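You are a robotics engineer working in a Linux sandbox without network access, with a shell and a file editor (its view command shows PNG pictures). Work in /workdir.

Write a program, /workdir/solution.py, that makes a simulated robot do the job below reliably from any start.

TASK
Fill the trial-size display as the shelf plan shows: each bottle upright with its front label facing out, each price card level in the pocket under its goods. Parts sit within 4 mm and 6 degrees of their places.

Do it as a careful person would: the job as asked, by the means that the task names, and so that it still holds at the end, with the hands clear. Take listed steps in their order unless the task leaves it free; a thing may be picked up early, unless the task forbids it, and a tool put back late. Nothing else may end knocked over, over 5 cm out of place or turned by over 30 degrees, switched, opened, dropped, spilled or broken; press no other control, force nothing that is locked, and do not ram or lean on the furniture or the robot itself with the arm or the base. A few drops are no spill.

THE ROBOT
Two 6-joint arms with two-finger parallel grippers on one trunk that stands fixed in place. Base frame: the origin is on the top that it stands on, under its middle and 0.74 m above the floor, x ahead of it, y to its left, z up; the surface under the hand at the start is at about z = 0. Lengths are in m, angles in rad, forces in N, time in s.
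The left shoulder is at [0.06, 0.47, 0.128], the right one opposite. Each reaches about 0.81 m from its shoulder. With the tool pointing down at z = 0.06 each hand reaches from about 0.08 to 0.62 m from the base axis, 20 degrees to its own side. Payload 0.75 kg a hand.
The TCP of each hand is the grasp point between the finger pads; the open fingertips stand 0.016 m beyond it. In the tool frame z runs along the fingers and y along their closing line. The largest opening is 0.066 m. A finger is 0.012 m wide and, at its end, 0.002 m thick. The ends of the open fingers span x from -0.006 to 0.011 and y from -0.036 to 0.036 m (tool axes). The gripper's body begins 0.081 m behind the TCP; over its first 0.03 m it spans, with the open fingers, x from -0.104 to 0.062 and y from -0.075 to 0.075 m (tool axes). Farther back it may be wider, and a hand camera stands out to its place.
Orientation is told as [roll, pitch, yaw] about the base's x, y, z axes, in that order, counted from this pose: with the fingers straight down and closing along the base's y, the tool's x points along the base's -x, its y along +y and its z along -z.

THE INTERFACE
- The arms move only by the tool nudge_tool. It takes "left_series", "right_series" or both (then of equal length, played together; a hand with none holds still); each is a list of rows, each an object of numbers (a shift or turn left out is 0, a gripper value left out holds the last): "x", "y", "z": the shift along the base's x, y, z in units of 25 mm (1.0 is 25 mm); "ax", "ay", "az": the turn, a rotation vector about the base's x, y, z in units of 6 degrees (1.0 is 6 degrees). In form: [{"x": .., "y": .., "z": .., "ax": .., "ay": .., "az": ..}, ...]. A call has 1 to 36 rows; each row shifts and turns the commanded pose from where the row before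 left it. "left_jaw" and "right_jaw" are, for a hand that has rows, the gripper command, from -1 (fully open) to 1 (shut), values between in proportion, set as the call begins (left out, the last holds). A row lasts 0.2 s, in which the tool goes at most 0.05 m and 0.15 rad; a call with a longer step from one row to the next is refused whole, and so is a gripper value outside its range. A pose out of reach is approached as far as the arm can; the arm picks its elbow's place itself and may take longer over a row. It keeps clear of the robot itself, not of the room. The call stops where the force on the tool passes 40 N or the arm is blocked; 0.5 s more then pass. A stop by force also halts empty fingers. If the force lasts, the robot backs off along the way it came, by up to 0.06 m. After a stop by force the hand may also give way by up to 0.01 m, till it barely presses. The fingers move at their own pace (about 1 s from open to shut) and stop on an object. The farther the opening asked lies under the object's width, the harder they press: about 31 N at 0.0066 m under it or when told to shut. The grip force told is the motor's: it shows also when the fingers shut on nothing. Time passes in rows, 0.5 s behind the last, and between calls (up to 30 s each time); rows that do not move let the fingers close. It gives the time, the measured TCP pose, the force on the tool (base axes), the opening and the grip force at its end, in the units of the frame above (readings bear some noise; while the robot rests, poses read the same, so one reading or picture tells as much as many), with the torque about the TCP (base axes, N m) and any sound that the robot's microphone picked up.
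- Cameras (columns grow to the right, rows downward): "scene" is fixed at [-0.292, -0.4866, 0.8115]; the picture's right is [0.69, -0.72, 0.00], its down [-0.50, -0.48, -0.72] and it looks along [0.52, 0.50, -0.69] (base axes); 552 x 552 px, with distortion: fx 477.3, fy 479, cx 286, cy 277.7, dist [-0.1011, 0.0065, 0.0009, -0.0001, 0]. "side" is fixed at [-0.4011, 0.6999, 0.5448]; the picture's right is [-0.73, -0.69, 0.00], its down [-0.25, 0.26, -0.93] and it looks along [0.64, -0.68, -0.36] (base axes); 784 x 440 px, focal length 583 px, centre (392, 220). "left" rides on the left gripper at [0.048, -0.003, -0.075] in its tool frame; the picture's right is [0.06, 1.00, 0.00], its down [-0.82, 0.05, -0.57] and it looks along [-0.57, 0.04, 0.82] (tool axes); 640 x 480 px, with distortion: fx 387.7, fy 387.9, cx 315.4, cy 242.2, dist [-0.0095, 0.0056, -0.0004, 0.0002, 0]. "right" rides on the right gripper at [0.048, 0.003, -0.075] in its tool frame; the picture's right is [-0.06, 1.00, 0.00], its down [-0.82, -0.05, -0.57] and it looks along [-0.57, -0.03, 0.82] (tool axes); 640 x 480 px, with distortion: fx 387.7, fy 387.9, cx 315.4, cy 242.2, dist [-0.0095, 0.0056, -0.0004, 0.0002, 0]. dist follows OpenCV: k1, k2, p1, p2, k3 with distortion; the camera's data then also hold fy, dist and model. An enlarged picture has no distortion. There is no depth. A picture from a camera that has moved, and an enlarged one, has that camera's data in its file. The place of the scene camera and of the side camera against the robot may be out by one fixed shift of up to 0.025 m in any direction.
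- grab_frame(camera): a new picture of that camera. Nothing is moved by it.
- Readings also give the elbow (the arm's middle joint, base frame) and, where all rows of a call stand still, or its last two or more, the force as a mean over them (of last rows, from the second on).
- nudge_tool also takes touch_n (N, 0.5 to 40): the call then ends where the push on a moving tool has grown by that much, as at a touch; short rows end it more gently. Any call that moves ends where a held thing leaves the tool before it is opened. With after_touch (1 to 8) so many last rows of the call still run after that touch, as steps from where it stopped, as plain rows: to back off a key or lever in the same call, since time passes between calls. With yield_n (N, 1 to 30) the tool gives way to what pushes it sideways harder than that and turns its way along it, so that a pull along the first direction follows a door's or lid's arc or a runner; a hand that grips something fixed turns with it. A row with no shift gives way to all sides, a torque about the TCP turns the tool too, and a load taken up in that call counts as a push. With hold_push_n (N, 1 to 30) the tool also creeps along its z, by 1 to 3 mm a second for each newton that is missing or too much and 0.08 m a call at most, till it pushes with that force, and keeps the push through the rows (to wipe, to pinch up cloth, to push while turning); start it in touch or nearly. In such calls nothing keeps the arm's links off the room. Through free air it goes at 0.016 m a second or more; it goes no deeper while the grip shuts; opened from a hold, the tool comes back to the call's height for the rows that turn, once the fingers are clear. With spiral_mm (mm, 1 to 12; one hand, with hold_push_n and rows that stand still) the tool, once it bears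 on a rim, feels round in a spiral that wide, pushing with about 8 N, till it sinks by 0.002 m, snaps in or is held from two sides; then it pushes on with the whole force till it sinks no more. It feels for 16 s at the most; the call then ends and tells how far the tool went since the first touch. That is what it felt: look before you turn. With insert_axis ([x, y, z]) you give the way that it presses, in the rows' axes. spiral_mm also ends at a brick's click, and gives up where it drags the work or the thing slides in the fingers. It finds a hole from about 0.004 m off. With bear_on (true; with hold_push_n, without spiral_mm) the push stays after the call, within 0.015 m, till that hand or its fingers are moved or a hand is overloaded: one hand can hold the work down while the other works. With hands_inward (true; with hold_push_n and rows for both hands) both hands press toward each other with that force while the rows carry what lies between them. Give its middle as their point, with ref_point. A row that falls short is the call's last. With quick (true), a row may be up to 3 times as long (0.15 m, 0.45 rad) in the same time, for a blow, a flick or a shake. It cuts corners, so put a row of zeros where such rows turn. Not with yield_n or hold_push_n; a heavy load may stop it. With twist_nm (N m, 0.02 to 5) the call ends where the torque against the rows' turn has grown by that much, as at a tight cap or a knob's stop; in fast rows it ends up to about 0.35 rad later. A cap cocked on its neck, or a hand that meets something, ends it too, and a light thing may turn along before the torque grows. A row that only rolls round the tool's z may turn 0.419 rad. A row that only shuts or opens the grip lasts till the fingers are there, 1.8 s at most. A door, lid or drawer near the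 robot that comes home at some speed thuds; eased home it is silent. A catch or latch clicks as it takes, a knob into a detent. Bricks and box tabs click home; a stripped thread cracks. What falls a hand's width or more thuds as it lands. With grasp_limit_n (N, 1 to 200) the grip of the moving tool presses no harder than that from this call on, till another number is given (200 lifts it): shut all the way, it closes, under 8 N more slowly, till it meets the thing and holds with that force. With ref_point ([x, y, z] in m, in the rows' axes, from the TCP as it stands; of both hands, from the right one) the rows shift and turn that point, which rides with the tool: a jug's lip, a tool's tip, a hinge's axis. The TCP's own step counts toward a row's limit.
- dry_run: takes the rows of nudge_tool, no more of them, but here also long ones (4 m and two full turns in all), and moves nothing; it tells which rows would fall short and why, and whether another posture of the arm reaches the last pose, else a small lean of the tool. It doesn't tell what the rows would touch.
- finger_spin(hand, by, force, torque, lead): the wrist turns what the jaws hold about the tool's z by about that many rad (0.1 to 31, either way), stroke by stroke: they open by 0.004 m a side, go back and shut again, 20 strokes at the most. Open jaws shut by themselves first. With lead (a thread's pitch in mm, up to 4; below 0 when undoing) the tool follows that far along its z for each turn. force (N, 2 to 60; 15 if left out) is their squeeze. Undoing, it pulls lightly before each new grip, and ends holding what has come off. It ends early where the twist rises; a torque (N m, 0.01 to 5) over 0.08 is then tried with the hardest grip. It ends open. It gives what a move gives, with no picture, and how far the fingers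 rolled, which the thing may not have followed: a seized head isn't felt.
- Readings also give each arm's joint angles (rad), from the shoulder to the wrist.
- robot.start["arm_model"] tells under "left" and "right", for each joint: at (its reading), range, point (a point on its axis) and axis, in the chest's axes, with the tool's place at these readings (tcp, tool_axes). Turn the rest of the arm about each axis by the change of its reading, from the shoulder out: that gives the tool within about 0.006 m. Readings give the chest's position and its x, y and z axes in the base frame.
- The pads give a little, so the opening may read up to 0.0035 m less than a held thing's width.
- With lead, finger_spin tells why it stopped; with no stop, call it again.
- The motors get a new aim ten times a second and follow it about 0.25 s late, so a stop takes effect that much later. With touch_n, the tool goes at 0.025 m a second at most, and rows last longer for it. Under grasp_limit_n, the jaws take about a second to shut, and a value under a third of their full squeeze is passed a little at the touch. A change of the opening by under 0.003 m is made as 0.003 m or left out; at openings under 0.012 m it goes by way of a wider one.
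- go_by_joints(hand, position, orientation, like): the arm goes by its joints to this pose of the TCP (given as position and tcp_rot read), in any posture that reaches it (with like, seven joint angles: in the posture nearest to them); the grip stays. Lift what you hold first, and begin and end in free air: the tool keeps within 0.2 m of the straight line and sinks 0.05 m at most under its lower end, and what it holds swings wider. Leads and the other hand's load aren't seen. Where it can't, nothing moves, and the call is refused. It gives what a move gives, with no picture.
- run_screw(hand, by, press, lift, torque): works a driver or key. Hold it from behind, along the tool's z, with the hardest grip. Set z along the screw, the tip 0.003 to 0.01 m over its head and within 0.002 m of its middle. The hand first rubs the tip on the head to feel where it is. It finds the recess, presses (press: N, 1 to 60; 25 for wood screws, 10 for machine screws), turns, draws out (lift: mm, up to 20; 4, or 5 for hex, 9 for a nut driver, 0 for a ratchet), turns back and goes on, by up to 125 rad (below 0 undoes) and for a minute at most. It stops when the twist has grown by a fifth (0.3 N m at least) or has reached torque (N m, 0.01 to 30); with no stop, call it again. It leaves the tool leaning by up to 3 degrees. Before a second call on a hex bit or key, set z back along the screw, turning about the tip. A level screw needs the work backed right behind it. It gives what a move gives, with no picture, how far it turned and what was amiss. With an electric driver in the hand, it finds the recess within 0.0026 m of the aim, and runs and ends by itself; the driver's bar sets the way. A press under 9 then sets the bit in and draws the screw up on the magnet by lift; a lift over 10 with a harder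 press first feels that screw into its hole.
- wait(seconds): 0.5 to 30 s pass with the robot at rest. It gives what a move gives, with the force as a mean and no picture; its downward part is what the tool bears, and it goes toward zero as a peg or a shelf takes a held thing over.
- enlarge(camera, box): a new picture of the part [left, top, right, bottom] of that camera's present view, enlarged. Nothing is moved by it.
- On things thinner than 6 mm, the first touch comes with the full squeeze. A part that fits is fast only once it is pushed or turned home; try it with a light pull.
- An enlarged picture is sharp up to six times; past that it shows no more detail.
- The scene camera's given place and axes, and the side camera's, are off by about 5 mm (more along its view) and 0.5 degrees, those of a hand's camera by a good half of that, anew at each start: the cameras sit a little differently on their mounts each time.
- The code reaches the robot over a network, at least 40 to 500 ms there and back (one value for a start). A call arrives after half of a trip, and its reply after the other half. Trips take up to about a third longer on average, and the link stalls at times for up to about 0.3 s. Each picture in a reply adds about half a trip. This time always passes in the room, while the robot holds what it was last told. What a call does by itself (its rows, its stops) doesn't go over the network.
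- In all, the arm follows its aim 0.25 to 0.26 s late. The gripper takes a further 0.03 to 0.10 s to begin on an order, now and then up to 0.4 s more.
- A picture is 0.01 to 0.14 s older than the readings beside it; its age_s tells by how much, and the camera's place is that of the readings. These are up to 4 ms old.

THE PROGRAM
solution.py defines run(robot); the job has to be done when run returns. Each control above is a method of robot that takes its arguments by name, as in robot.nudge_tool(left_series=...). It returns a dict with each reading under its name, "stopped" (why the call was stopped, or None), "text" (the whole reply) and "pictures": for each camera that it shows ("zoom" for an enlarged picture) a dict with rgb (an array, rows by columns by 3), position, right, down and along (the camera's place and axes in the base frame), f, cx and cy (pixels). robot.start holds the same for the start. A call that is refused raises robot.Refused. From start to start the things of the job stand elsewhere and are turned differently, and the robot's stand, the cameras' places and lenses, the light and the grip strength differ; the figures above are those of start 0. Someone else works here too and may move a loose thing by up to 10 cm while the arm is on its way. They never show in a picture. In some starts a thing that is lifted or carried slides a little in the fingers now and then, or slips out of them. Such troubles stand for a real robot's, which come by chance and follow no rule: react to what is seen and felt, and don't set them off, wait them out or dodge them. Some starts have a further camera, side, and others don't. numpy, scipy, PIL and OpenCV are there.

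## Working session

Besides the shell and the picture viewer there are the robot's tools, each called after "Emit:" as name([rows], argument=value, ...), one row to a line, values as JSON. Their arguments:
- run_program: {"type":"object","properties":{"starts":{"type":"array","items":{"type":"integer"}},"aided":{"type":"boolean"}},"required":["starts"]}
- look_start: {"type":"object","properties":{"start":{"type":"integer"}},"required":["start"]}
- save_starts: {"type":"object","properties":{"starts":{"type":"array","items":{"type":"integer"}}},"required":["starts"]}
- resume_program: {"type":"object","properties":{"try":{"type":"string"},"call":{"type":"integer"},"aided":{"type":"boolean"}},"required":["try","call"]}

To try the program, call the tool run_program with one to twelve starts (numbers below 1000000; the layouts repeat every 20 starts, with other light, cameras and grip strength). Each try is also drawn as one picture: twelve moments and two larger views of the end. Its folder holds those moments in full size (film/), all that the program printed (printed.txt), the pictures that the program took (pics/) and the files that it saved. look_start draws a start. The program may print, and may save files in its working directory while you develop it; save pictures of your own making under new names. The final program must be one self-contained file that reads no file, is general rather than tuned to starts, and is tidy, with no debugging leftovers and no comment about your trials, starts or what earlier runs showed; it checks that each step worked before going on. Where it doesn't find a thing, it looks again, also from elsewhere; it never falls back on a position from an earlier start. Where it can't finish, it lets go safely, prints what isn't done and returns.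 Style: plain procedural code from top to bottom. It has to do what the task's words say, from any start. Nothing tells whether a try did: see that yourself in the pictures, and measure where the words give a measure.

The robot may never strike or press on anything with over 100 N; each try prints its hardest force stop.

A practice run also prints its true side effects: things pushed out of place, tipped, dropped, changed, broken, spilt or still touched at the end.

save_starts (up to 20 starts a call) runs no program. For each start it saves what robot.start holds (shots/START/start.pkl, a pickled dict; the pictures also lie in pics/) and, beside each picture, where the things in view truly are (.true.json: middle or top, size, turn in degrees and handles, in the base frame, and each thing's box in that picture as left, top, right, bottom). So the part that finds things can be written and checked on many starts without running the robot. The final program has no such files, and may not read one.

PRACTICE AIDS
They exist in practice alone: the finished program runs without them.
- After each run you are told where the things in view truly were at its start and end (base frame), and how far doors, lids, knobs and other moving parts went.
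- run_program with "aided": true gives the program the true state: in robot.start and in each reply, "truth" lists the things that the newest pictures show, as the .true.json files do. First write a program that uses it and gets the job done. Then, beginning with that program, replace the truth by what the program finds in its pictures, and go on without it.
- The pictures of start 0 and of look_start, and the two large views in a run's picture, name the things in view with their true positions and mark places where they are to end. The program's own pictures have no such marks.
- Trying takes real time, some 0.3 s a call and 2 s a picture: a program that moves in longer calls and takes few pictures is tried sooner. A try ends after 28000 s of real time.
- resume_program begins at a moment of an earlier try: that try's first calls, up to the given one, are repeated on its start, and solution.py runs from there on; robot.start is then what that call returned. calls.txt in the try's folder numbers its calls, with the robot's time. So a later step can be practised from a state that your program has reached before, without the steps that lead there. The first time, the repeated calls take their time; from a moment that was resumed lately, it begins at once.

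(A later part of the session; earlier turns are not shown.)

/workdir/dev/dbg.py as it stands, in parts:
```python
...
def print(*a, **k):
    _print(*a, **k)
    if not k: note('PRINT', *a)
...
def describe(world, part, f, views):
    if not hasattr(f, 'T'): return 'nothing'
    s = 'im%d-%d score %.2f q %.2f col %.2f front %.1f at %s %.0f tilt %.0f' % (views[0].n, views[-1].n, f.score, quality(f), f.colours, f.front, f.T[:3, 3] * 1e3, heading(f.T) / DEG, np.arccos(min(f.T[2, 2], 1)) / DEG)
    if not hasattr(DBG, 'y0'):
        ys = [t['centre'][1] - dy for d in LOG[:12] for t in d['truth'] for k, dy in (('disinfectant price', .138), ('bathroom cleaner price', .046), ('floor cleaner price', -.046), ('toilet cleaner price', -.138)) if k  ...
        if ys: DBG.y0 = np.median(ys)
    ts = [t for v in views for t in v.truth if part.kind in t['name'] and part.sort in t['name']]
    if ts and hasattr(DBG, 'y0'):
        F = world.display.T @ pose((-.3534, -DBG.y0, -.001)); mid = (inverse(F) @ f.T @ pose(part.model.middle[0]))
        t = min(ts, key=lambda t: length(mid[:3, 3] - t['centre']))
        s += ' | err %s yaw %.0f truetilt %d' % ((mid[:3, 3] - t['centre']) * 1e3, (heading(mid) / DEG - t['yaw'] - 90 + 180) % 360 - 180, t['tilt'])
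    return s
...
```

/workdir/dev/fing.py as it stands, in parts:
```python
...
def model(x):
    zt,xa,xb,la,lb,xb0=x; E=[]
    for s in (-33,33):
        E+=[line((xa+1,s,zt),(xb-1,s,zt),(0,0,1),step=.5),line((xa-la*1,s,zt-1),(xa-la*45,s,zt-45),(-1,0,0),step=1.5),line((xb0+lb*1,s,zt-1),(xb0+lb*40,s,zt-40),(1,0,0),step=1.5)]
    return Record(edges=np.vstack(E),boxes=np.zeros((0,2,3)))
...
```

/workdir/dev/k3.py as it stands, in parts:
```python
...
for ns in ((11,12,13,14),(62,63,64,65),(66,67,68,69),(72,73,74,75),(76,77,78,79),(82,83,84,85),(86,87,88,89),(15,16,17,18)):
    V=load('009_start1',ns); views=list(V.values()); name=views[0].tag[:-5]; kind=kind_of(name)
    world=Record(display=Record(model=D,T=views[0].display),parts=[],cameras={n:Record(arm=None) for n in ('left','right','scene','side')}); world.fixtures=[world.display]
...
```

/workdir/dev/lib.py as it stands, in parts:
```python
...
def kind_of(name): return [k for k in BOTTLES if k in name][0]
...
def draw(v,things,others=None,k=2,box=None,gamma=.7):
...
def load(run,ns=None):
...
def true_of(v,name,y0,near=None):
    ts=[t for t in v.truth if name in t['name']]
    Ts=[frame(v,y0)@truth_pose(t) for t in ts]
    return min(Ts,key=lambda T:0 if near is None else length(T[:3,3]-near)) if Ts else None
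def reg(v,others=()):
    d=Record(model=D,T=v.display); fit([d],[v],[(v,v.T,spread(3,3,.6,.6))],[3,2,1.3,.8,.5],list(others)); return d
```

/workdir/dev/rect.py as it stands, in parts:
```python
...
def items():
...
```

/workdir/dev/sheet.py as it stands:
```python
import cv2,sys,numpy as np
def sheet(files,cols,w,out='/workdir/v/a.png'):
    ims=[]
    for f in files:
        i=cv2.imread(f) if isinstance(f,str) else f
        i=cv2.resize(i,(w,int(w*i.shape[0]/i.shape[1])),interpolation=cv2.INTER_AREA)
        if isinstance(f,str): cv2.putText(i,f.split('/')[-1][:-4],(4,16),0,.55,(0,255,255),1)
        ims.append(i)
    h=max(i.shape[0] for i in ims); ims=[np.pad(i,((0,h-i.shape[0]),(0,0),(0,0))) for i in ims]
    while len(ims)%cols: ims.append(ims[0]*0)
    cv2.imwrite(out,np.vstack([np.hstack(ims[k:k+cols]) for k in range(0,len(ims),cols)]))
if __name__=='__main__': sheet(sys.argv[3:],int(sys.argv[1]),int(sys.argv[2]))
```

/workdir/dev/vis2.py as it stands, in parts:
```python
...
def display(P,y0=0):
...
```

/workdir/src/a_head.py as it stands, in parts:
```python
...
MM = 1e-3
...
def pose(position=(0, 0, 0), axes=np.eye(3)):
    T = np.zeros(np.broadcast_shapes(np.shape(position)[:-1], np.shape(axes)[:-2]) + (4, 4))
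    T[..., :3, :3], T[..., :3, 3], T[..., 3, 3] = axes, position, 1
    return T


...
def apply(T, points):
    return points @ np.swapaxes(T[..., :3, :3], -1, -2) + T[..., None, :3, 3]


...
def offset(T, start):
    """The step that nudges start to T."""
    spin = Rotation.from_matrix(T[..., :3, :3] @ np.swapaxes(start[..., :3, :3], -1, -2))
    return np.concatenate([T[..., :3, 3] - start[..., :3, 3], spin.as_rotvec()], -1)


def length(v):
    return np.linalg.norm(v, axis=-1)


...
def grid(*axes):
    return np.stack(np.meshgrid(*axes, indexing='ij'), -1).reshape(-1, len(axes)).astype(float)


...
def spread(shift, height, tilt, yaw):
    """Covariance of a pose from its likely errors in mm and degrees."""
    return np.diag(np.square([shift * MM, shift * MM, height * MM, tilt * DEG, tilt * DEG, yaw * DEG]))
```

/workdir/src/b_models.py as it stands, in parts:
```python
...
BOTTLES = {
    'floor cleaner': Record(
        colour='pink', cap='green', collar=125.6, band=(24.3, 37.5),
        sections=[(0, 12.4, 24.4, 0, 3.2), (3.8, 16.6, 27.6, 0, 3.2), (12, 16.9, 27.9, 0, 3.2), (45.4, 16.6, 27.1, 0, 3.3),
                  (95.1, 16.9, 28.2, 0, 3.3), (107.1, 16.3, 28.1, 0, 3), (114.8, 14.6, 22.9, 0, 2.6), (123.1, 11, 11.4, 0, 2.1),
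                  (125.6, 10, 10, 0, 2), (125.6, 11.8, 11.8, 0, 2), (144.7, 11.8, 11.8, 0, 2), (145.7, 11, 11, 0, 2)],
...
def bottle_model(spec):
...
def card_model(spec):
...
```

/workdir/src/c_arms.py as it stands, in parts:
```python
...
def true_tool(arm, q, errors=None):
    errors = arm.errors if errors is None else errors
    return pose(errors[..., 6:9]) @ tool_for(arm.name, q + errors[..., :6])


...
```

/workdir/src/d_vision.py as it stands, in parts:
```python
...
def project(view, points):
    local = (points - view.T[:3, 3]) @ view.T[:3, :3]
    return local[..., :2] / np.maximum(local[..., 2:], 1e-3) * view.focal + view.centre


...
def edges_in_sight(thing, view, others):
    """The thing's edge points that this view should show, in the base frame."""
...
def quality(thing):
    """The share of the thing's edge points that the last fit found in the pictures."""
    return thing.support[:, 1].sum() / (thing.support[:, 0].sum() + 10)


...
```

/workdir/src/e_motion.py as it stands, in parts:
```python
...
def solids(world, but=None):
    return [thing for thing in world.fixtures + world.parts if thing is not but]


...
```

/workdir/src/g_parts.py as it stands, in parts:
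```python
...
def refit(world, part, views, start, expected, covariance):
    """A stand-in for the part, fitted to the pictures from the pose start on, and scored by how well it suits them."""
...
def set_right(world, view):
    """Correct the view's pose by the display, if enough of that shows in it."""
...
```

```bash
cd /workdir/runs; for s in 20 25 27 37; do echo == $s; grep -v "^[0-9]* [a-z ]* \[" 011_start$s/log.txt | cut -c1-190; done
```

```text
== 20
42   find floor cleaner bottle False im1-7 score 0.79 q 0.52 col 0.45 front 0.5 at [359.1 280.6   0.3] -176 tilt 0 | err [-0.2  0.7  1.1] yaw -1 truetilt 0 cpu 1.3
42   find floor cleaner bottle False im1-7 score 0.72 q 0.49 col 0.41 front 0.3 at [  61.4 -252.9   -0.3] -148 tilt 0 | err [-2.  -5.   0.5] yaw 2 truetilt 0 cpu 1.6
42   find toilet cleaner bottle False im1-7 score 0.67 q 0.45 col 0.30 front 0.8 at [289.4 239.6  -0.4] 16 tilt 0 | err [ 0.1 -0.   0.6] yaw -0 truetilt 0 cpu 2.4
42   find toilet cleaner bottle False im1-7 score 0.66 q 0.44 col 0.32 front 0.6 at [ 358.4 -342.2   -0.2] -17 tilt 0 | err [-1.  -2.7  0.8] yaw 0 truetilt 0 cpu 2.3
42   find bathroom cleaner bottle False im1-7 score 0.87 q 0.63 col 0.33 front 1.1 at [460.4 282.8   0.4] -63 tilt 0 | err [0.1 1.4 1.4] yaw -1 truetilt 0 cpu 1.9
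42   find bathroom cleaner bottle False im1-7 score 0.76 q 0.54 col 0.46 front -0.0 at [ 227.9 -181.1   -0.3] -178 tilt 0 | err [-0.3 -0.9  0.6] yaw -1 truetilt 0 cpu 1.9
42   find disinfectant bottle False im1-7 score 1.13 q 0.76 col 0.57 front 1.3 at [ 448.2 -316.9    0.3] -94 tilt 0 | err [-0.1 -1.5  1.2] yaw -2 truetilt 0 cpu 1.5
42   find disinfectant bottle False im1-7 score 1.07 q 0.76 col 0.44 front 1.6 at [180.  268.1  -0.1] 101 tilt 0 | err [-0.4  1.4  0.8] yaw -1 truetilt 0 cpu 1.7
100   find floor cleaner card False im9-10 score 0.58 q 0.43 col 0.30 front 0.0 at [193.3 -71.6   2.5] 0 tilt 1 | err [ 0.8 -0.4 -2. ] yaw 0 truetilt 2 cpu 0.1
100   find toilet cleaner card False im9-10 score 0.57 q 0.46 col 0.22 front 0.0 at [ 193.3 -164.     3.2] 0 tilt 2 | err [ 0.4 -0.7 -1.3] yaw 0 truetilt 2 cpu 0.0
100   find bathroom cleaner card False im9-10 score 0.25 q 0.11 col 0.28 front 0.0 at [ 162.6 -227.1    4.8] 0 tilt 5 | err [ -27.8 -249.1    0.2] yaw 0 truetilt 2 cpu 0.1
100   find disinfectant card False im9-10 score 0.06 q 0.08 col -0.04 front 0.0 at [ 191.4 -232.6    3.3] -0 tilt 1 | err [  -0.6 -345.3   -1.2] yaw -1 truetilt 2 cpu 0.1
143   find bathroom cleaner card False im9-14 score 0.20 q 0.24 col -0.07 front 0.0 at [175.4  -1.1   7. ] 2 tilt 4 | err [-17.5 -23.2   2.4] yaw 2 truetilt 2 cpu 0.3
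143   find disinfectant card False im9-14 score 0.55 q 0.48 col 0.13 front 0.0 at [192.9 113.1   3.4] 1 tilt 2 | err [ 0.4 -0.1 -1.1] yaw 1 truetilt 2 cpu 0.1
200   find bathroom cleaner card False im9-18 score 0.20 q 0.20 col 0.02 front 0.0 at [181.6   8.5   7.6] 8 tilt 3 | err [-11.1 -11.1   3.1] yaw 8 truetilt 2 cpu 0.3
262   find bathroom cleaner card False im9-22 score 0.21 q 0.19 col 0.03 front 0.0 at [186.3  14.7  -5.2] 5 tilt 12 | err [ -9.9  -9.5 -10.3] yaw 5 truetilt 2 cpu 0.4
286 ['floor cleaner', 'disinfectant', 'toilet cleaner', 'bathroom cleaner'] ['bathroom cleaner card']
291 PRINT cpu 25 pics 24 calls 84 time 290.9
== 25
43   find floor cleaner bottle False im1-8 score 0.84 q 0.54 col 0.48 front 0.7 at [ 274.2 -205.9   -0.2] 22 tilt 0 | err [-0.5 -1.8  0.7] yaw -0 truetilt 0 cpu 2.6
43   find floor cleaner bottle False im1-8 score 0.77 q 0.53 col 0.49 front 0.0 at [390.1 431.9   0.1] 158 tilt 1 | err [-0.2  0.4  0.9] yaw -179 truetilt 0 cpu 2.5
43   find toilet cleaner bottle False im1-8 score 0.68 q 0.47 col 0.40 front 0.1 at [399.5 -83.9  -0.3] -19 tilt 0 | err [-0.1 -1.1  0.7] yaw -0 truetilt 0 cpu 2.9
43   find toilet cleaner bottle False im1-8 score 0.57 q 0.39 col 0.36 front -0.0 at [292.1 394.4  -0.6] -1 tilt 0 | err [-0.6 -0.   0.4] yaw -1 truetilt 0 cpu 3.0
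43   find bathroom cleaner bottle False im1-8 score 0.86 q 0.60 col 0.33 front 1.4 at [ 330.3 -102.9    0.1] 85 tilt 0 | err [-0.1 -1.1  1. ] yaw 1 truetilt 0 cpu 0.9
43   find bathroom cleaner bottle False im1-8 score 0.65 q 0.53 col 0.15 front 0.5 at [478.4 428.8   0.3] 76 tilt 0 | err [-0.6  0.8  1.2] yaw 0 truetilt 0 cpu 2.0
43   find disinfectant bottle False im1-8 score 1.22 q 0.79 col 0.67 front 2.5 at [ 490.4 -179.6    0.3] -91 tilt 0 | err [ 0.6 -1.5  1.2] yaw -0 truetilt 0 cpu 0.9
43   find disinfectant bottle False im1-8 score 0.65 q 0.33 col 0.48 front 1.0 at [ 305.7 -509.7   24.6] 93 tilt 90 | err [-181.4 -397.2  -40.4] yaw -177 truetilt 0 cpu 4.8
91   find floor cleaner card False im9-10 score 0.52 q 0.37 col 0.31 front 0.0 at [210.9  91.6   3.2] 0 tilt 1 | err [ 0.3  0.1 -1.3] yaw 0 truetilt 2 cpu 0.1
91   find toilet cleaner card False im9-10 score 0.36 q 0.35 col 0.02 front 0.0 at [209.8 274.4   5.2] 1 tilt 2 | err [ -0.9 275.1   0.7] yaw 1 truetilt 2 cpu 0.1
91   find bathroom cleaner card False im9-10 score 0.24 q 0.15 col 0.17 front 0.0 at [195.6 -41.4   2.5] 0 tilt 7 | err [ -17.9 -225.5   -2.2] yaw 0 truetilt 2 cpu 0.1
91   find disinfectant card False im9-10 score 0.50 q 0.39 col 0.21 front 0.0 at [213.6 279.6   6.5] 0 tilt 7 | err [1.5 2.  1.8] yaw 0 truetilt 2 cpu 0.1
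143   find toilet cleaner card False im9-14 score 0.40 q 0.38 col 0.05 front 0.0 at [211.  275.8   2.8] 1 tilt 1 | err [  0.6 276.4  -1.7] yaw 0 truetilt 2 cpu 0.2
143   find bathroom cleaner card False im9-14 score 0.39 q 0.37 col 0.05 front 0.0 at [210.7 275.4   3.7] 1 tilt 2 | err [ 0.2 92.  -0.8] yaw 1 truetilt 2 cpu 0.1
143   find disinfectant card False im9-14 score 0.49 q 0.37 col 0.24 front 0.0 at [224.7 295.2   2.7] -1 tilt 14 | err [ 8.7 20.7 -2.6] yaw -1 truetilt 2 cpu 0.2
193   find toilet cleaner card False im9-18 score 0.45 q 0.39 col 0.13 front 0.0 at [210.9  -1.4   4.3] -0 tilt 2 | err [ 0.1 -0.2 -0.2] yaw -0 truetilt 2 cpu 0.3
193   find bathroom cleaner card False im9-18 score 0.45 q 0.40 col 0.10 front 0.0 at [210.7 183.5   3.6] 0 tilt 1 | err [ 0.2 -0.1 -0.9] yaw 0 truetilt 2 cpu 0.3
193   find disinfectant card False im9-18 score 0.52 q 0.37 col 0.30 front 0.0 at [211.  275.    3.6] 0 tilt 2 | err [ 0.4 -0.1 -0.9] yaw 0 truetilt 2 cpu 0.3
254   find toilet cleaner card False im9-22 score 0.46 q 0.38 col 0.15 front 0.0 at [211.   -1.3   3.9] -0 tilt 2 | err [ 0.2 -0.1 -0.6] yaw -0 truetilt 2 cpu 0.3
254   find bathroom cleaner card False im9-22 score 0.19 q 0.24 col -0.10 front 0.0 at [196.9 178.4   0.7] 4 tilt 13 | err [-7.7 -6.9 -4.4] yaw 4 truetilt 2 cpu 0.4
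283 ['floor cleaner', 'disinfectant', 'toilet cleaner', 'bathroom cleaner'] ['toilet cleaner card', 'bathroom cleaner card']
291 PRINT cpu 31 pics 24 calls 66 time 290.9
== 27
39   find floor cleaner bottle False im1-8 score 0.89 q 0.55 col 0.64 front 0.2 at [ 159.  -205.8   -0. ] 9 tilt 0 | err [-0.6 -0.8  0.8] yaw 0 truetilt 0 cpu 2.5
39   find floor cleaner bottle False im1-8 score 0.79 q 0.50 col 0.54 front 0.2 at [353.  333.8   0.5] 14 tilt 0 | err [-0.3  0.6  1.4] yaw -180 truetilt 0 cpu 2.3
39   find toilet cleaner bottle False im1-8 score 0.89 q 0.53 col 0.52 front 1.7 at [ 367.  -210.1   -0.4] -56 tilt 0 | err [-0.9 -1.6  0.6] yaw 0 truetilt 0 cpu 2.1
39   find toilet cleaner bottle False im1-8 score 0.54 q 0.38 col 0.28 front 0.2 at [275.8 365.6  -0.4] 7 tilt 0 | err [-0.5 -0.2  0.6] yaw -2 truetilt 0 cpu 3.1
39   find bathroom cleaner bottle False im1-8 score 0.90 q 0.58 col 0.50 front 0.7 at [ 237.6 -196.5    0. ] 173 tilt 0 | err [-0.  -1.6  1. ] yaw -0 truetilt 0 cpu 1.9
39   find bathroom cleaner bottle False im1-8 score 0.83 q 0.56 col 0.36 front 1.3 at [477.7 390.4   0.2] -64 tilt 0 | err [-0.   0.7  1.2] yaw -0 truetilt 0 cpu 1.8
39   find disinfectant bottle False im1-8 score 1.18 q 0.76 col 0.64 front 3.1 at [ 452.9 -227.6   -0. ] -104 tilt 0 | err [-0.9 -1.   0.9] yaw 1 truetilt 0 cpu 1.4
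39   find disinfectant bottle False im1-8 score 1.08 q 0.70 col 0.57 front 1.9 at [244.1 218.1  -0.1] 132 tilt 0 | err [-0.  -0.   0.8] yaw -0 truetilt 0 cpu 0.9
79   find floor cleaner card False im9-10 score 0.63 q 0.43 col 0.39 front 0.0 at [196.3  31.5   3.1] 1 tilt 1 | err [ 0.5  0.1 -1.4] yaw 1 truetilt 2 cpu 0.1
79   find toilet cleaner card False im9-10 score 0.63 q 0.49 col 0.28 front 0.0 at [197.1 -60.8   2.5] 1 tilt 1 | err [ 1.2  0.  -2. ] yaw 0 truetilt 2 cpu 0.1
79   find bathroom cleaner card False im9-10 score 0.54 q 0.42 col 0.24 front 0.0 at [195.5 123.5   4.1] 1 tilt 1 | err [-0.   0.  -0.4] yaw 1 truetilt 2 cpu 0.1
79   find disinfectant card False im9-10 score 0.53 q 0.41 col 0.24 front 0.0 at [195.7 214.7   2.9] 1 tilt 1 | err [ 0.7  0.  -1.6] yaw 1 truetilt 2 cpu 0.1
79 ['floor cleaner', 'disinfectant', 'toilet cleaner', 'bathroom cleaner'] []
86 PRINT cpu 23 pics 10 calls 22 time 85.7
== 37
39   find floor cleaner bottle False im1-8 score 0.73 q 0.48 col 0.36 front 1.0 at [399.7 417.    0.3] -40 tilt 0 | err [0.  0.5 1.1] yaw 0 truetilt 0 cpu 2.4
39   find floor cleaner bottle False im1-8 score 0.58 q 0.37 col 0.37 front 0.2 at [126.8   7.8  -0.5] 27 tilt 0 | err [-0.9 -1.1  0.3] yaw -0 truetilt 0 cpu 2.6
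39   find toilet cleaner bottle False im1-8 score 0.51 q 0.32 col 0.30 front 0.3 at [319.2 458.9  -0.2] -175 tilt 0 | err [-0.6  1.7  0.8] yaw -1 truetilt 0 cpu 4.0
39   find toilet cleaner bottle False im1-8 score 0.43 q 0.21 col 0.28 front 1.3 at [ 351.3 -142.9   -0.3] -174 tilt 1 | err [  9.2 -13.8   0.7] yaw -154 truetilt 0 cpu 3.4
39   find bathroom cleaner bottle False im1-8 score 0.70 q 0.43 col 0.38 front 1.1 at [259.1 -36.6  -0.4] -167 tilt 0 | err [ 1.1 -3.9  0.6] yaw 4 truetilt 0 cpu 1.7
39   find bathroom cleaner bottle False im1-8 score 0.68 q 0.54 col 0.14 front 0.9 at [513.3 469.5   0. ] -48 tilt 0 | err [-0.1  1.3  1. ] yaw 2 truetilt 0 cpu 1.7
39   find disinfectant bottle False im1-8 score 0.56 q 0.28 col 0.51 front 0.2 at [ 286.5 -489.6   22.6] -110 tilt 92 | err [-228.2 -469.1  -44.9] yaw 67 truetilt 0 cpu 4.7
39   find disinfectant bottle False nothing cpu 4.4
88   find floor cleaner card False im9-10 score 0.40 q 0.34 col 0.13 front 0.0 at [205.3 330.3   6.6] -3 tilt 2 | err [ -2.  183.7   2.1] yaw 1 truetilt 2 cpu 0.1
88   find toilet cleaner card False im9-10 score 0.40 q 0.33 col 0.14 front 0.0 at [205.9 330.7   5.6] -3 tilt 2 | err [ -1.4 276.    1.1] yaw 1 truetilt 2 cpu 0.1
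88   find bathroom cleaner card False im9-10 score 0.36 q 0.24 col 0.25 front 0.0 at [184.7  39.1   5.3] -3 tilt 5 | err [   0.  -199.4    0.7] yaw 1 truetilt 2 cpu 0.1
88   find disinfectant card False im9-10 score 0.48 q 0.34 col 0.27 front 0.0 at [206.8 330.6   4.3] -3 tilt 2 | err [-0.6  0.1 -0.2] yaw 1 truetilt 2 cpu 0.1
113   find toilet cleaner bottle False im1-10 score 0.39 q 0.20 col 0.23 front 1.1 at [ 355.7 -140.5    0.2] -165 tilt 1 | err [ 11.5 -11.2   1.1] yaw -145 truetilt 0 cpu 3.8
113   find disinfectant bottle False im1-10 score 0.35 q 0.17 col 0.26 front 0.5 at [ 127.  -211.6   -0.4] 31 tilt 0 | err [-381.9 -141.     0.5] yaw -152 truetilt 0 cpu 6.1
160   find floor cleaner card False im9-14 score 0.17 q 0.21 col -0.07 front 0.0 at [205.5 372.2   7.9] 1 tilt 5 | err [ -4.1 223.5   3.3] yaw 5 truetilt 2 cpu 0.2
160   find toilet cleaner card False nothing cpu 0.0
160   find bathroom cleaner card False im9-14 score 0.36 q 0.19 col 0.34 front 0.0 at [185.8  25.    7.3] -0 tilt 3 | err [   1.5 -213.8    2.7] yaw 4 truetilt 2 cpu 0.1
160   find disinfectant card False im9-14 score 0.27 q 0.21 col 0.12 front 0.0 at [219.9 350.2   6.4] -8 tilt 12 | err [ 7.1 20.   1.3] yaw -4 truetilt 2 cpu 0.2
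185   find toilet cleaner bottle False im1-14 score 0.40 q 0.20 col 0.24 front 1.2 at [ 356.  -139.2   -0.2] -166 tilt 1 | err [11.9 -9.9  0.8] yaw -146 truetilt 0 cpu 5.1
185   find disinfectant bottle False im1-14 score 0.36 q 0.19 col 0.21 front 0.7 at [ 297.5 -478.     0.3] -176 tilt 1 | err [-193.  -396.2    1.2] yaw 1 truetilt 0 cpu 7.5
235   find floor cleaner card False im9-18 score 0.22 q 0.23 col -0.01 front 0.0 at [206.8 372.5   6.3] 0 tilt 5 | err [ -2.7 223.8   1.7] yaw 4 truetilt 2 cpu 0.2
235   find toilet cleaner card False im9-18 score 0.22 q 0.22 col -0.01 front 0.0 at [206.3 372.5   7.2] 0 tilt 5 | err [ -3.2 315.8   2.6] yaw 4 truetilt 2 cpu 0.1
235   find bathroom cleaner card False im9-18 score 0.18 q 0.23 col -0.09 front 0.0 at [205.5 368.1   7.9] -4 tilt 1 | err [ -3.6 129.7   3.4] yaw -0 truetilt 2 cpu 0.1
235   find disinfectant card False im9-18 score 0.31 q 0.22 col 0.18 front 0.0 at [225.7 360.9   7.7] -7 tilt 6 | err [14.9 33.   3.1] yaw -3 truetilt 2 cpu 0.3
264   find toilet cleaner bottle False im1-18 score 0.37 q 0.19 col 0.18 front 1.5 at [ 355.2 -137.     0.4] -167 tilt 0 | err [11.5 -7.7  1.4] yaw -147 truetilt 0 cpu 5.7
264   find disinfectant bottle False im1-18 score 0.39 q 0.20 col 0.27 front 0.7 at [ 295.  -477.3    0.5] 39 tilt 0 | err [-196.4 -394.9    1.4] yaw -144 truetilt 0 cpu 8.2
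299   find floor cleaner card False im9-22 score 0.22 q 0.23 col -0.01 front 0.0 at [225.1 346.1   6.5] -4 tilt 7 | err [ 14.4 201.2   1.8] yaw -0 truetilt 2 cpu 0.3
299   find toilet cleaner card False im9-22 score 0.29 q 0.25 col 0.08 front 0.0 at [226.1 347.    3.3] -9 tilt 17 | err [ 11.  295.   -2.4] yaw -5 truetilt 2 cpu 0.2
299   find bathroom cleaner card False im9-22 score 0.29 q 0.25 col 0.08 front 0.0 at [225.5 346.8   3.8] -10 tilt 17 | err [ 10.7 111.1  -1.8] yaw -6 truetilt 2 cpu 0.2
299   find disinfectant card False im9-22 score 0.31 q 0.29 col 0.04 front 0.0 at [227.1 366.2   6.3] -12 tilt 16 | err [11.1 37.8  0.7] yaw -8 truetilt 2 cpu 0.3
321   find toilet cleaner bottle False im1-22 score 0.38 q 0.18 col 0.22 front 1.3 at [ 357.  -139.6    0.3] -164 tilt 1 | err [13.1 -9.9  1.3] yaw -144 truetilt 0 cpu 7.8
321   find disinfectant bottle False im1-22 score 0.55 q 0.35 col 0.21 front 1.5 at [555.8 -93.   -0.1] -81 tilt 2 | err [36.6  7.1  0.8] yaw 95 truetilt 0 cpu 10.2
321 ['floor cleaner', 'disinfectant', 'toilet cleaner', 'bathroom cleaner'] ['floor cleaner card', 'toilet cleaner card', 'toilet cleaner bottle', 'bathroom cleaner card', 'disinfectant card
344 PRINT cpu 90 pics 24 calls 81 time 344.0
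```

```bash
cd /workdir/dev && python3 - <<'E'
from lib import *
r='/workdir/runs/011_start%d/im%03d.jpg'
sheet([r%(37,n) for n in range(1,11)]+[r%(20,n) for n in (9,10,13)]+[r%(25,n) for n in (9,10,13)],4,400)
E
```

```text
(no output)
```

View /workdir/v/a.png

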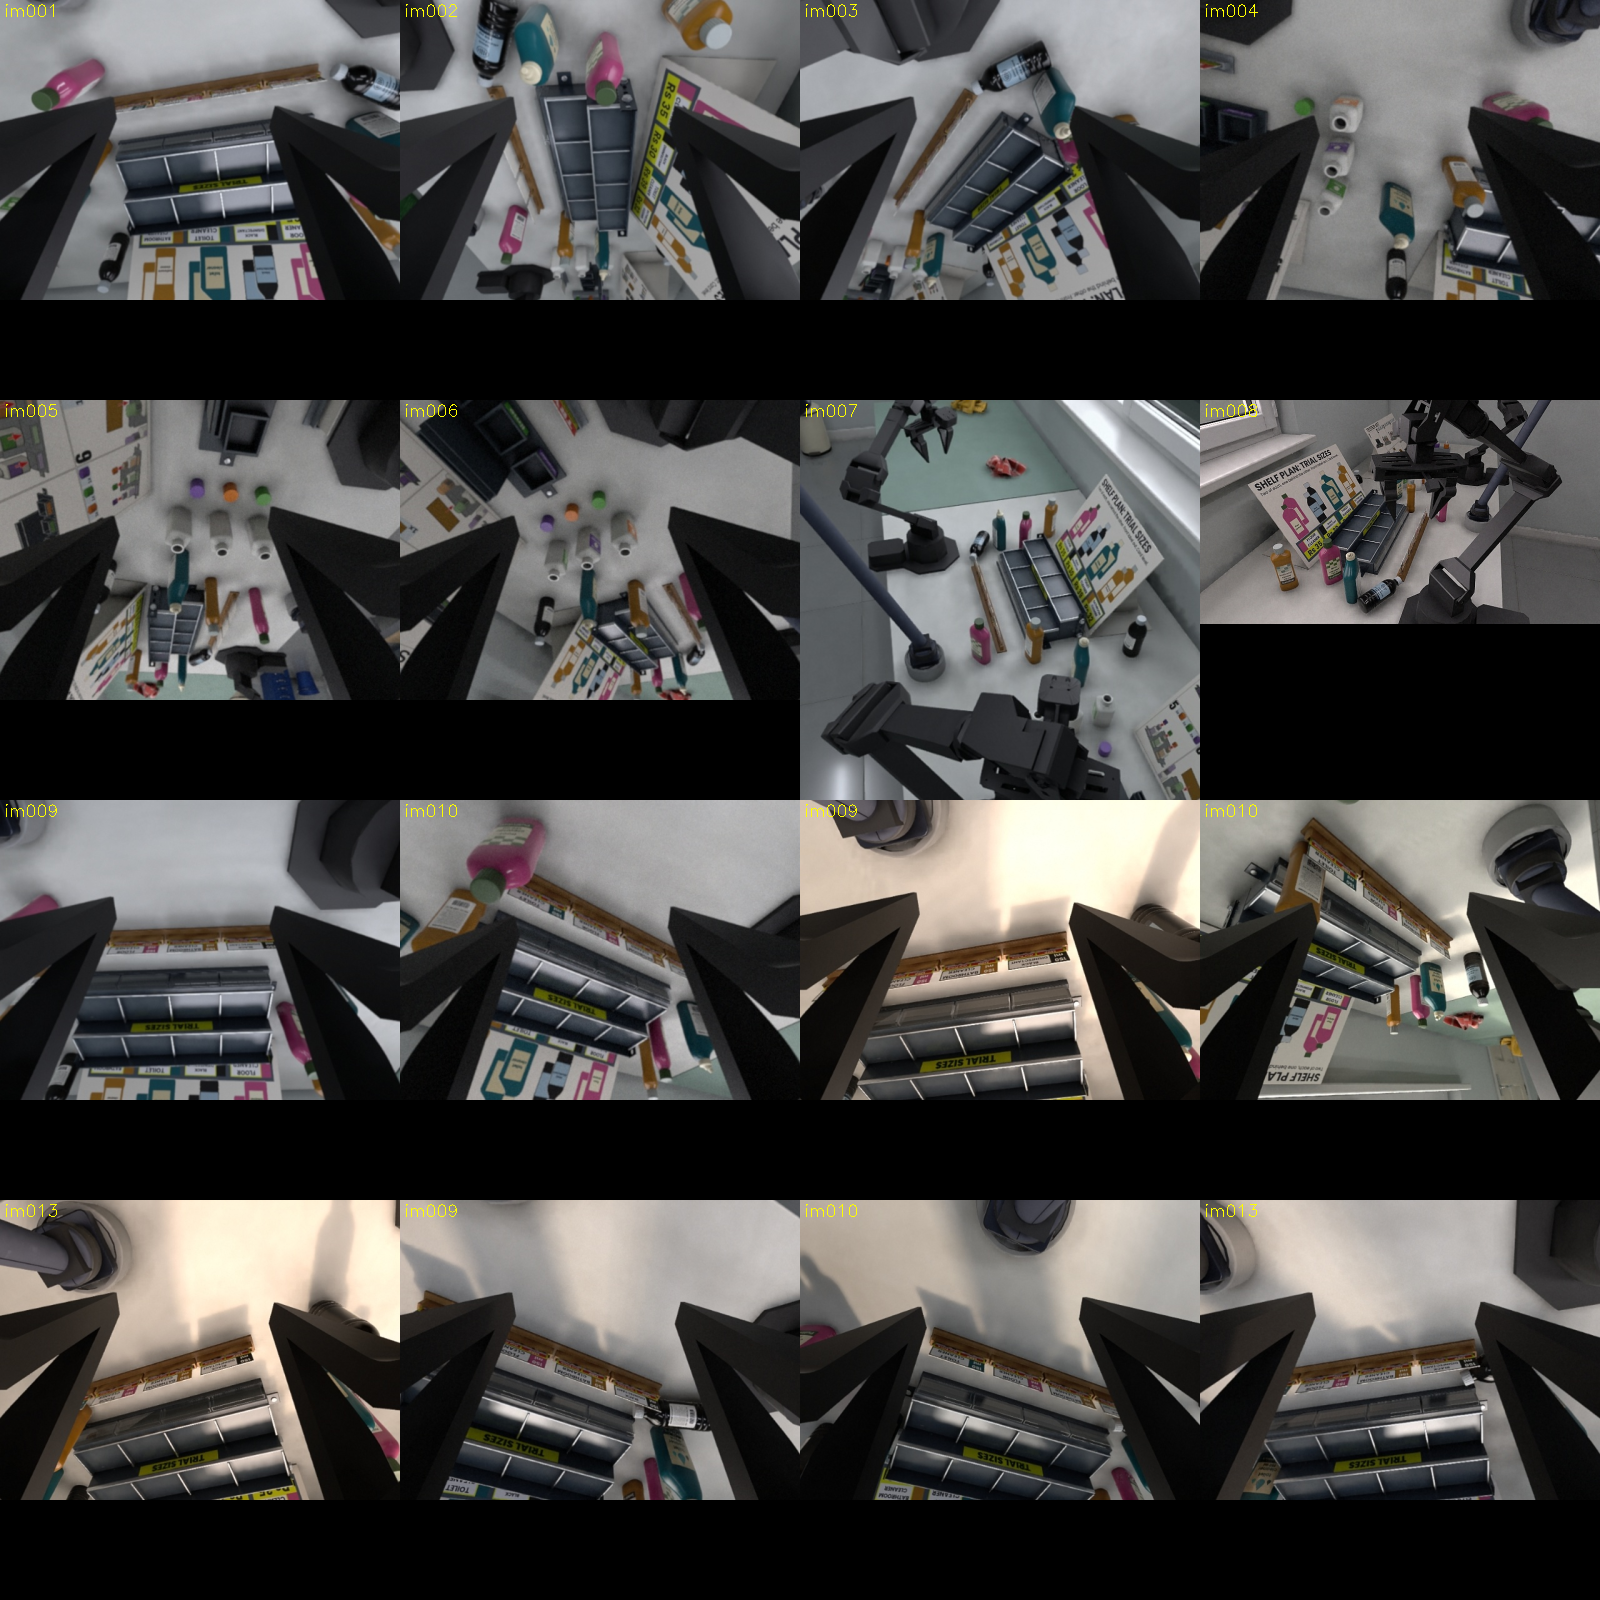

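```bash
cd /workdir/dev && cat shape.py; cat > k4.py <<'E'
from lib import *
y0=-.02; ims=[]
for ns in ((100,),(102,103,104,105),(106,107,108,109),(180,),(182,183,184,185),(125,126,127,128),(92,93,94,95),(161,162,163,164)):
    V=load('009_start1',ns); views=list(V.values()); name=views[0].tag[:-5]; kind=kind_of(name)
    world=Record(display=Record(model=D,T=views[0].display),parts=[],cameras={n:Record(arm=None) for n in ('left','right','scene','side')}); world.fixtures=[world.display]
    world.parts=[Record(model=bottle_model(BOTTLES[k]) if s=='bottle' else card_model(BOTTLES[k]),T=T,kind=k,sort=s) for s,k,T in views[0].parts]
    tool=true_tool(views[0].arms[views[0].name],views[0].q)
    p=min([p for p in world.parts if p.kind==kind and p.sort=='bottle'],key=lambda p:length(p.T[:2,3]-tool[:2,3]))
    for v in views: set_right(world,v)
    T=[t for t in (true_of(v,name,y0,p.T[:3,3]) for v in views[::-1]) if t is not None][0]
    f=refit(world,p,views,T,T,spread(4,4,4,4))
    print(views[0].tag,offset(f.T@pose(p.model.middle[0]),T@pose(p.model.middle[0]))*([1e3]*3+[57.3]*3),np.sqrt(np.diag(f.covariance))*([1e3]*3+[57.3]*3),'q %.2f col %.2f'%(quality(f),f.colours),f.support.round().tolist())
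    for v in f.views:
        if len(edges_in_sight(f,v,solids(world,p)))>60: ims.append(cv2.resize(draw(v,[f],solids(world,p),k=3,box=True),(300,300)))
sheet(ims,6,280)
E
python3 k4.py
```

```text
from lib import *
from scipy.spatial import cKDTree
import copy
def fit_shape(k,data,its=(2,1.5,1,1,.7,.7,.7)):
    spec=copy.deepcopy(BOTTLES[k]); S=np.array(spec.sections,float); Lb=np.array(spec.labels,float); n=len(S); P=[]
    ic=[i for i in range(n) if S[i,0]==spec.collar]
    rnd=k=='disinfectant'
    for i in range(ic[0]):
        P+= [([(0,i,1),(0,i,2)],1.5)] if rnd else [([(0,i,1)],1.),([(0,i,2)],1.5),([(0,i,4)],.3)]
        if k=='toilet cleaner' and i>=2: P.append(([(0,i,3)],1.5))
        if i>0: P.append(([(0,i,0)],2.))
    P+=[([(0,i,j) for i in (ic[1],ic[1]+1) for j in (1,2)],.5),([(0,i,0) for i in ic],1.)]
    if k=='toilet cleaner':
        P+=[([(0,i,3) for i in (ic[0],ic[1],ic[1]+1)],1.),([(0,i,0) for i in (ic[1]+1,ic[1]+2)],1.)]
        for i in range(ic[1]+2,n): P+=[([(0,i,j)],1.) for j in (1,2,3)]
    else: P+=[([(0,n-2,0),(0,n-1,0)],.3)]
    P+=[([(1,i,j)],5.) for i in (0,1) for j in range(3)]
    def build(x):
        A=[S.copy(),Lb.copy()]
        for (idx,sg),v in zip(P,x):
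            for a,i,j in idx: A[a][i,j]+=v*sg
        sp=copy.copy(spec); sp.sections=A[0]; sp.labels=A[1]; sp.collar=A[0][ic[0],0]
        return sp,bottle_model(sp)
    x=np.zeros(len(P))
    for w in its:
        sp,m=build(x); ms=[build(x+.1*np.eye(len(x))[i])[1] for i in range(len(x))]; H=np.eye(len(x))*1.; g=-x*1.; Q=[]
        for v,b,W,T0,Tb in data:
            b.model=m; fit([b],[v],[(v,T0,spread(.7,.7,.05,.05)),(b,Tb,spread(.4,.1,.05,.4))],[w],W); Q.append(quality(b))
            e=edges_in_sight(b,v,W)
            if len(e)<20: continue
            f=candidates(v,e,w*MM); lk=f.clear*np.exp(-.5*(f.places/f.widths)**2); r=(lk*f.places).sum(1)/(lk.sum(1)+1e-9); wt=.3*lk.sum(1)/(lk.sum(1)+.3)/f.widths[:,0]**2
            J=np.zeros((len(e),len(x)))
            for i,mi in enumerate(ms):
                b.model=mi; e2=edges_in_sight(b,v,[]); u,_,ac=across_edges(v,e2)
                d,j=cKDTree(np.c_[e2[:,:3]/MM,3*ac]).query(np.c_[e[:,:3]/MM,3*f.across]); J[:,i]=np.clip(((u[j]-f.pixels)*unit(ac[j]+f.across)).sum(1)/.1*(d<1.2),-3*P[i][1]*f.widths[:,0]/w,3*P[i][1]*f.widths[:,0]/w)
            b.model=m; H+=J.T@(J*wt[:,None]); g+=J.T@(wt*r)
        x+=1.3*np.linalg.solve(H,g)
    sp,m=build(x); print(k,np.mean(Q).round(2),'collar=',round(sp.collar,1)); print([tuple(float(a) for a in r.round(1)) for r in sp.sections]); print([tuple(float(a) for a in r.round(1)) for r in sp.labels])
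if __name__=='__main__':
    D=pickle.load(open('/tmp/shape_data.pkl','rb'))
    for k in BOTTLES: fit_shape(k,[(v,b,W,v.T.copy(),b.T.copy()) for kk,v,b,W,q in D if kk==k and q>.25],(3,2,2,1.5,1,1,.7,.7,.7))
trial toilet cleaner bottle free [-0.52 -0.81  0.34  0.42 -0.76 -1.3 ] [2.39 2.14 2.31 0.91 1.12 1.91] q 0.43 col 0.32 [[75.0, 36.0]]
trial toilet cleaner bottle held [-0.79 -0.66 -0.01  0.47  0.16  0.29] [0.45 0.53 0.33 0.3  0.23 0.5 ] q 0.56 col 0.64 [[77.0, 41.0], [130.0, 88.0], [171.0, 89.0], [159.0, 87.0]]
trial toilet cleaner bottle free [-1.01 -0.75 -0.59  0.04  0.22  0.44] [0.43 0.51 0.32 0.26 0.2  0.48] q 0.56 col 0.62 [[76.0, 42.0], [155.0, 106.0], [187.0, 91.0], [162.0, 92.0]]
trial toilet cleaner bottle free [ 0.27  1.32  0.44  0.05 -0.21  1.42] [2.3  1.98 2.02 0.81 1.02 1.98] q 0.54 col 0.33 [[61.0, 38.0]]
trial toilet cleaner bottle held [-0.71 -0.31 -1.19  0.33  0.8   0.18] [0.47 0.49 0.35 0.29 0.24 0.51] q 0.50 col 0.53 [[84.0, 40.0], [102.0, 48.0], [168.0, 92.0], [132.0, 69.0]]
trial bathroom cleaner bottle held [-0.34 -0.19  0.46 -0.16  0.61  0.14] [0.44 0.67 0.34 0.39 0.25 0.66] q 0.61 col 0.50 [[71.0, 47.0], [40.0, 31.0], [163.0, 101.0], [130.0, 71.0]]
trial floor cleaner bottle held [-0.31  0.23  0.53 -0.85 -0.01  0.15] [0.41 0.54 0.37 0.33 0.21 0.6 ] q 0.58 col 0.60 [[72.0, 42.0], [29.0, 13.0], [190.0, 113.0], [166.0, 104.0]]
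trial disinfectant bottle held [ 0.25 -0.18  0.05 -0.11  0.85  1.3 ] [0.55 0.47 0.36 0.29 0.32 1.26] q 0.68 col 0.54 [[55.0, 28.0], [54.0, 37.0], [127.0, 92.0], [83.0, 65.0]]
```

View /workdir/v/a.png

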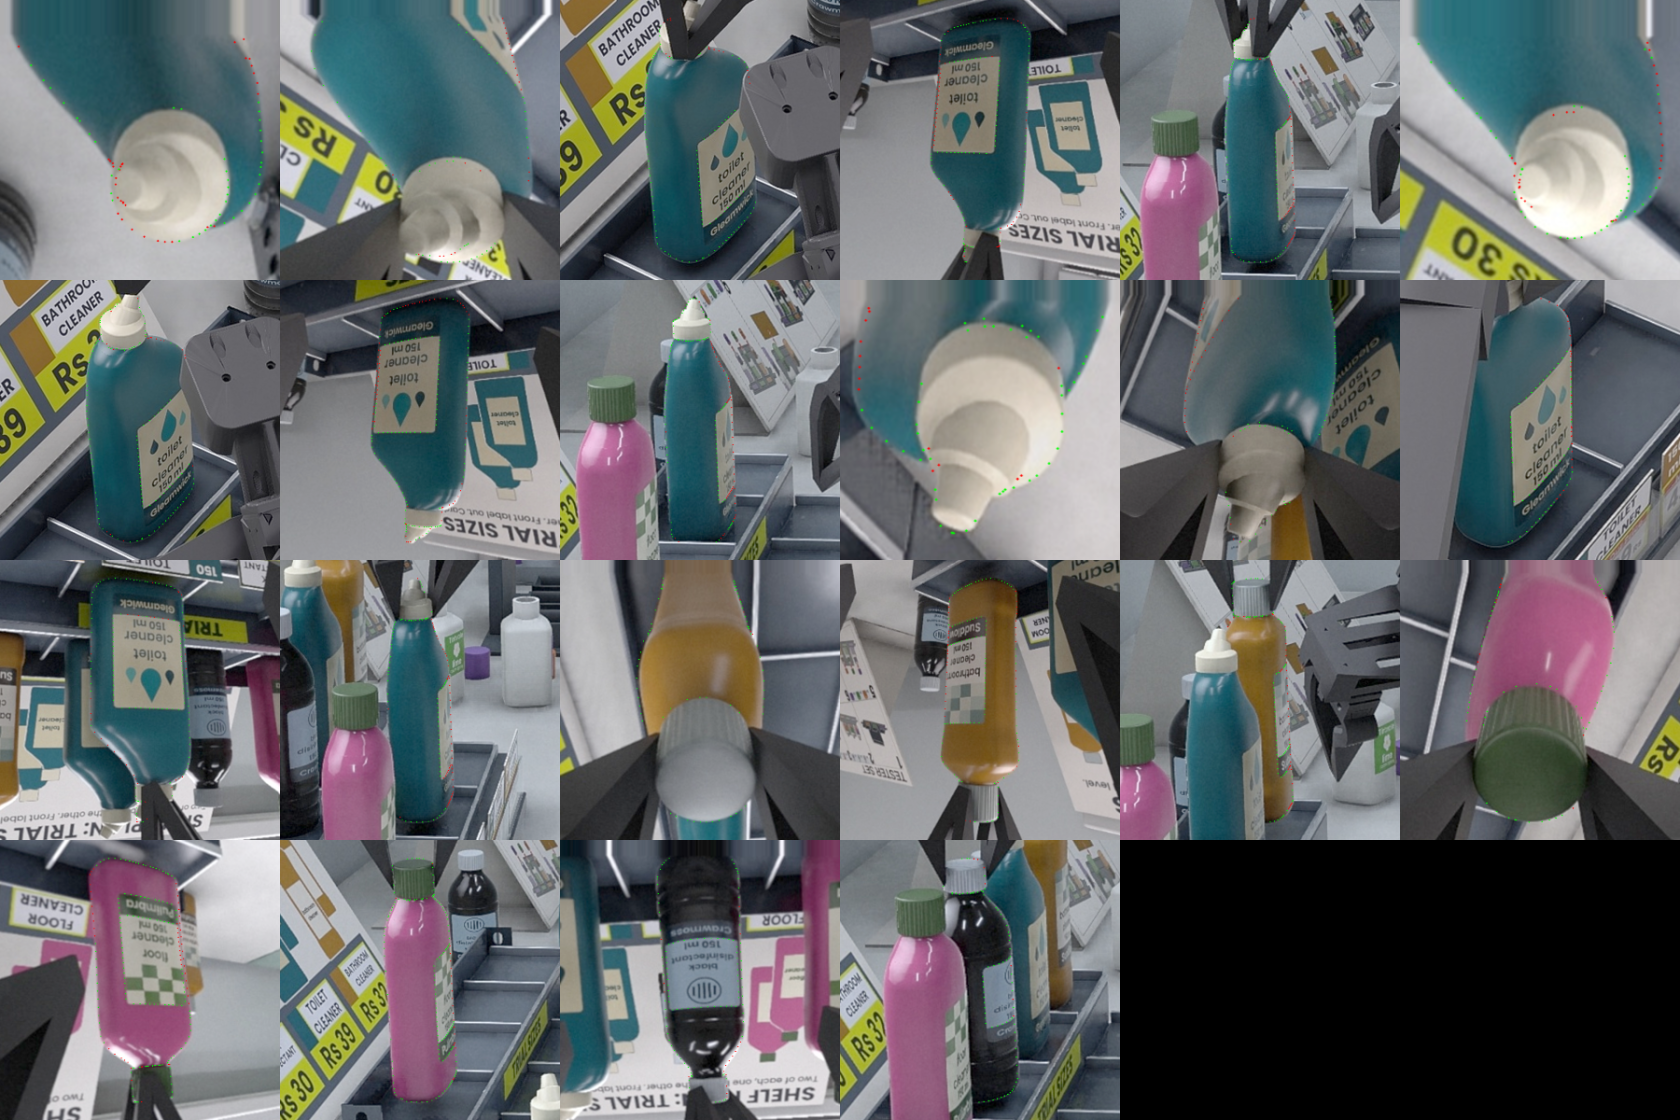

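```bash
cd /workdir/dev && cat > r1.py <<'E'
from lib import *
V=load('009_start1',(64,74,70,9,60)); ims=[]
for n,v in V.items():
    d=reg(v); R=v.display@pose((-.1514,0,-.001)); k=2 if n in (64,74) else 1
    im=cv2.resize((255*(v.rgb[...,::-1]/255.)**.7).astype(np.uint8),None,fx=2,fy=2,interpolation=cv2.INTER_CUBIC)
    def box(lo,hi,col):
        c=grid(*zip(lo,hi))*MM; P=(project(v,apply(R,c))+.5)*2-.5
        for i in range(8):
            for b in (1,2,4):
                if not i&b:
                    seg=np.linspace(c[i],c[i+b],30); Q=(project(v,apply(R,seg))+.5)*2-.5
                    for u in Q:
                        if abs(u).max()<3000: cv2.circle(im,tuple(int(a) for a in u),1,col,-1)
    box((-12,-186,0),(12,186,5),(0,255,0))
    for y in (-138,-46,46,138): box((-5,y-44,5),(5,y+44,25),(255,0,0))
    ims.append(im[:420] if n in (64,74) else im[:600,400:900])
cv2.imwrite('/workdir/v/a.png',np.vstack([ims[2],ims[4],np.hstack([ims[0],ims[1],ims[3][:,:280]])]))
E
python3 r1.py
```

```text
(no output)
```

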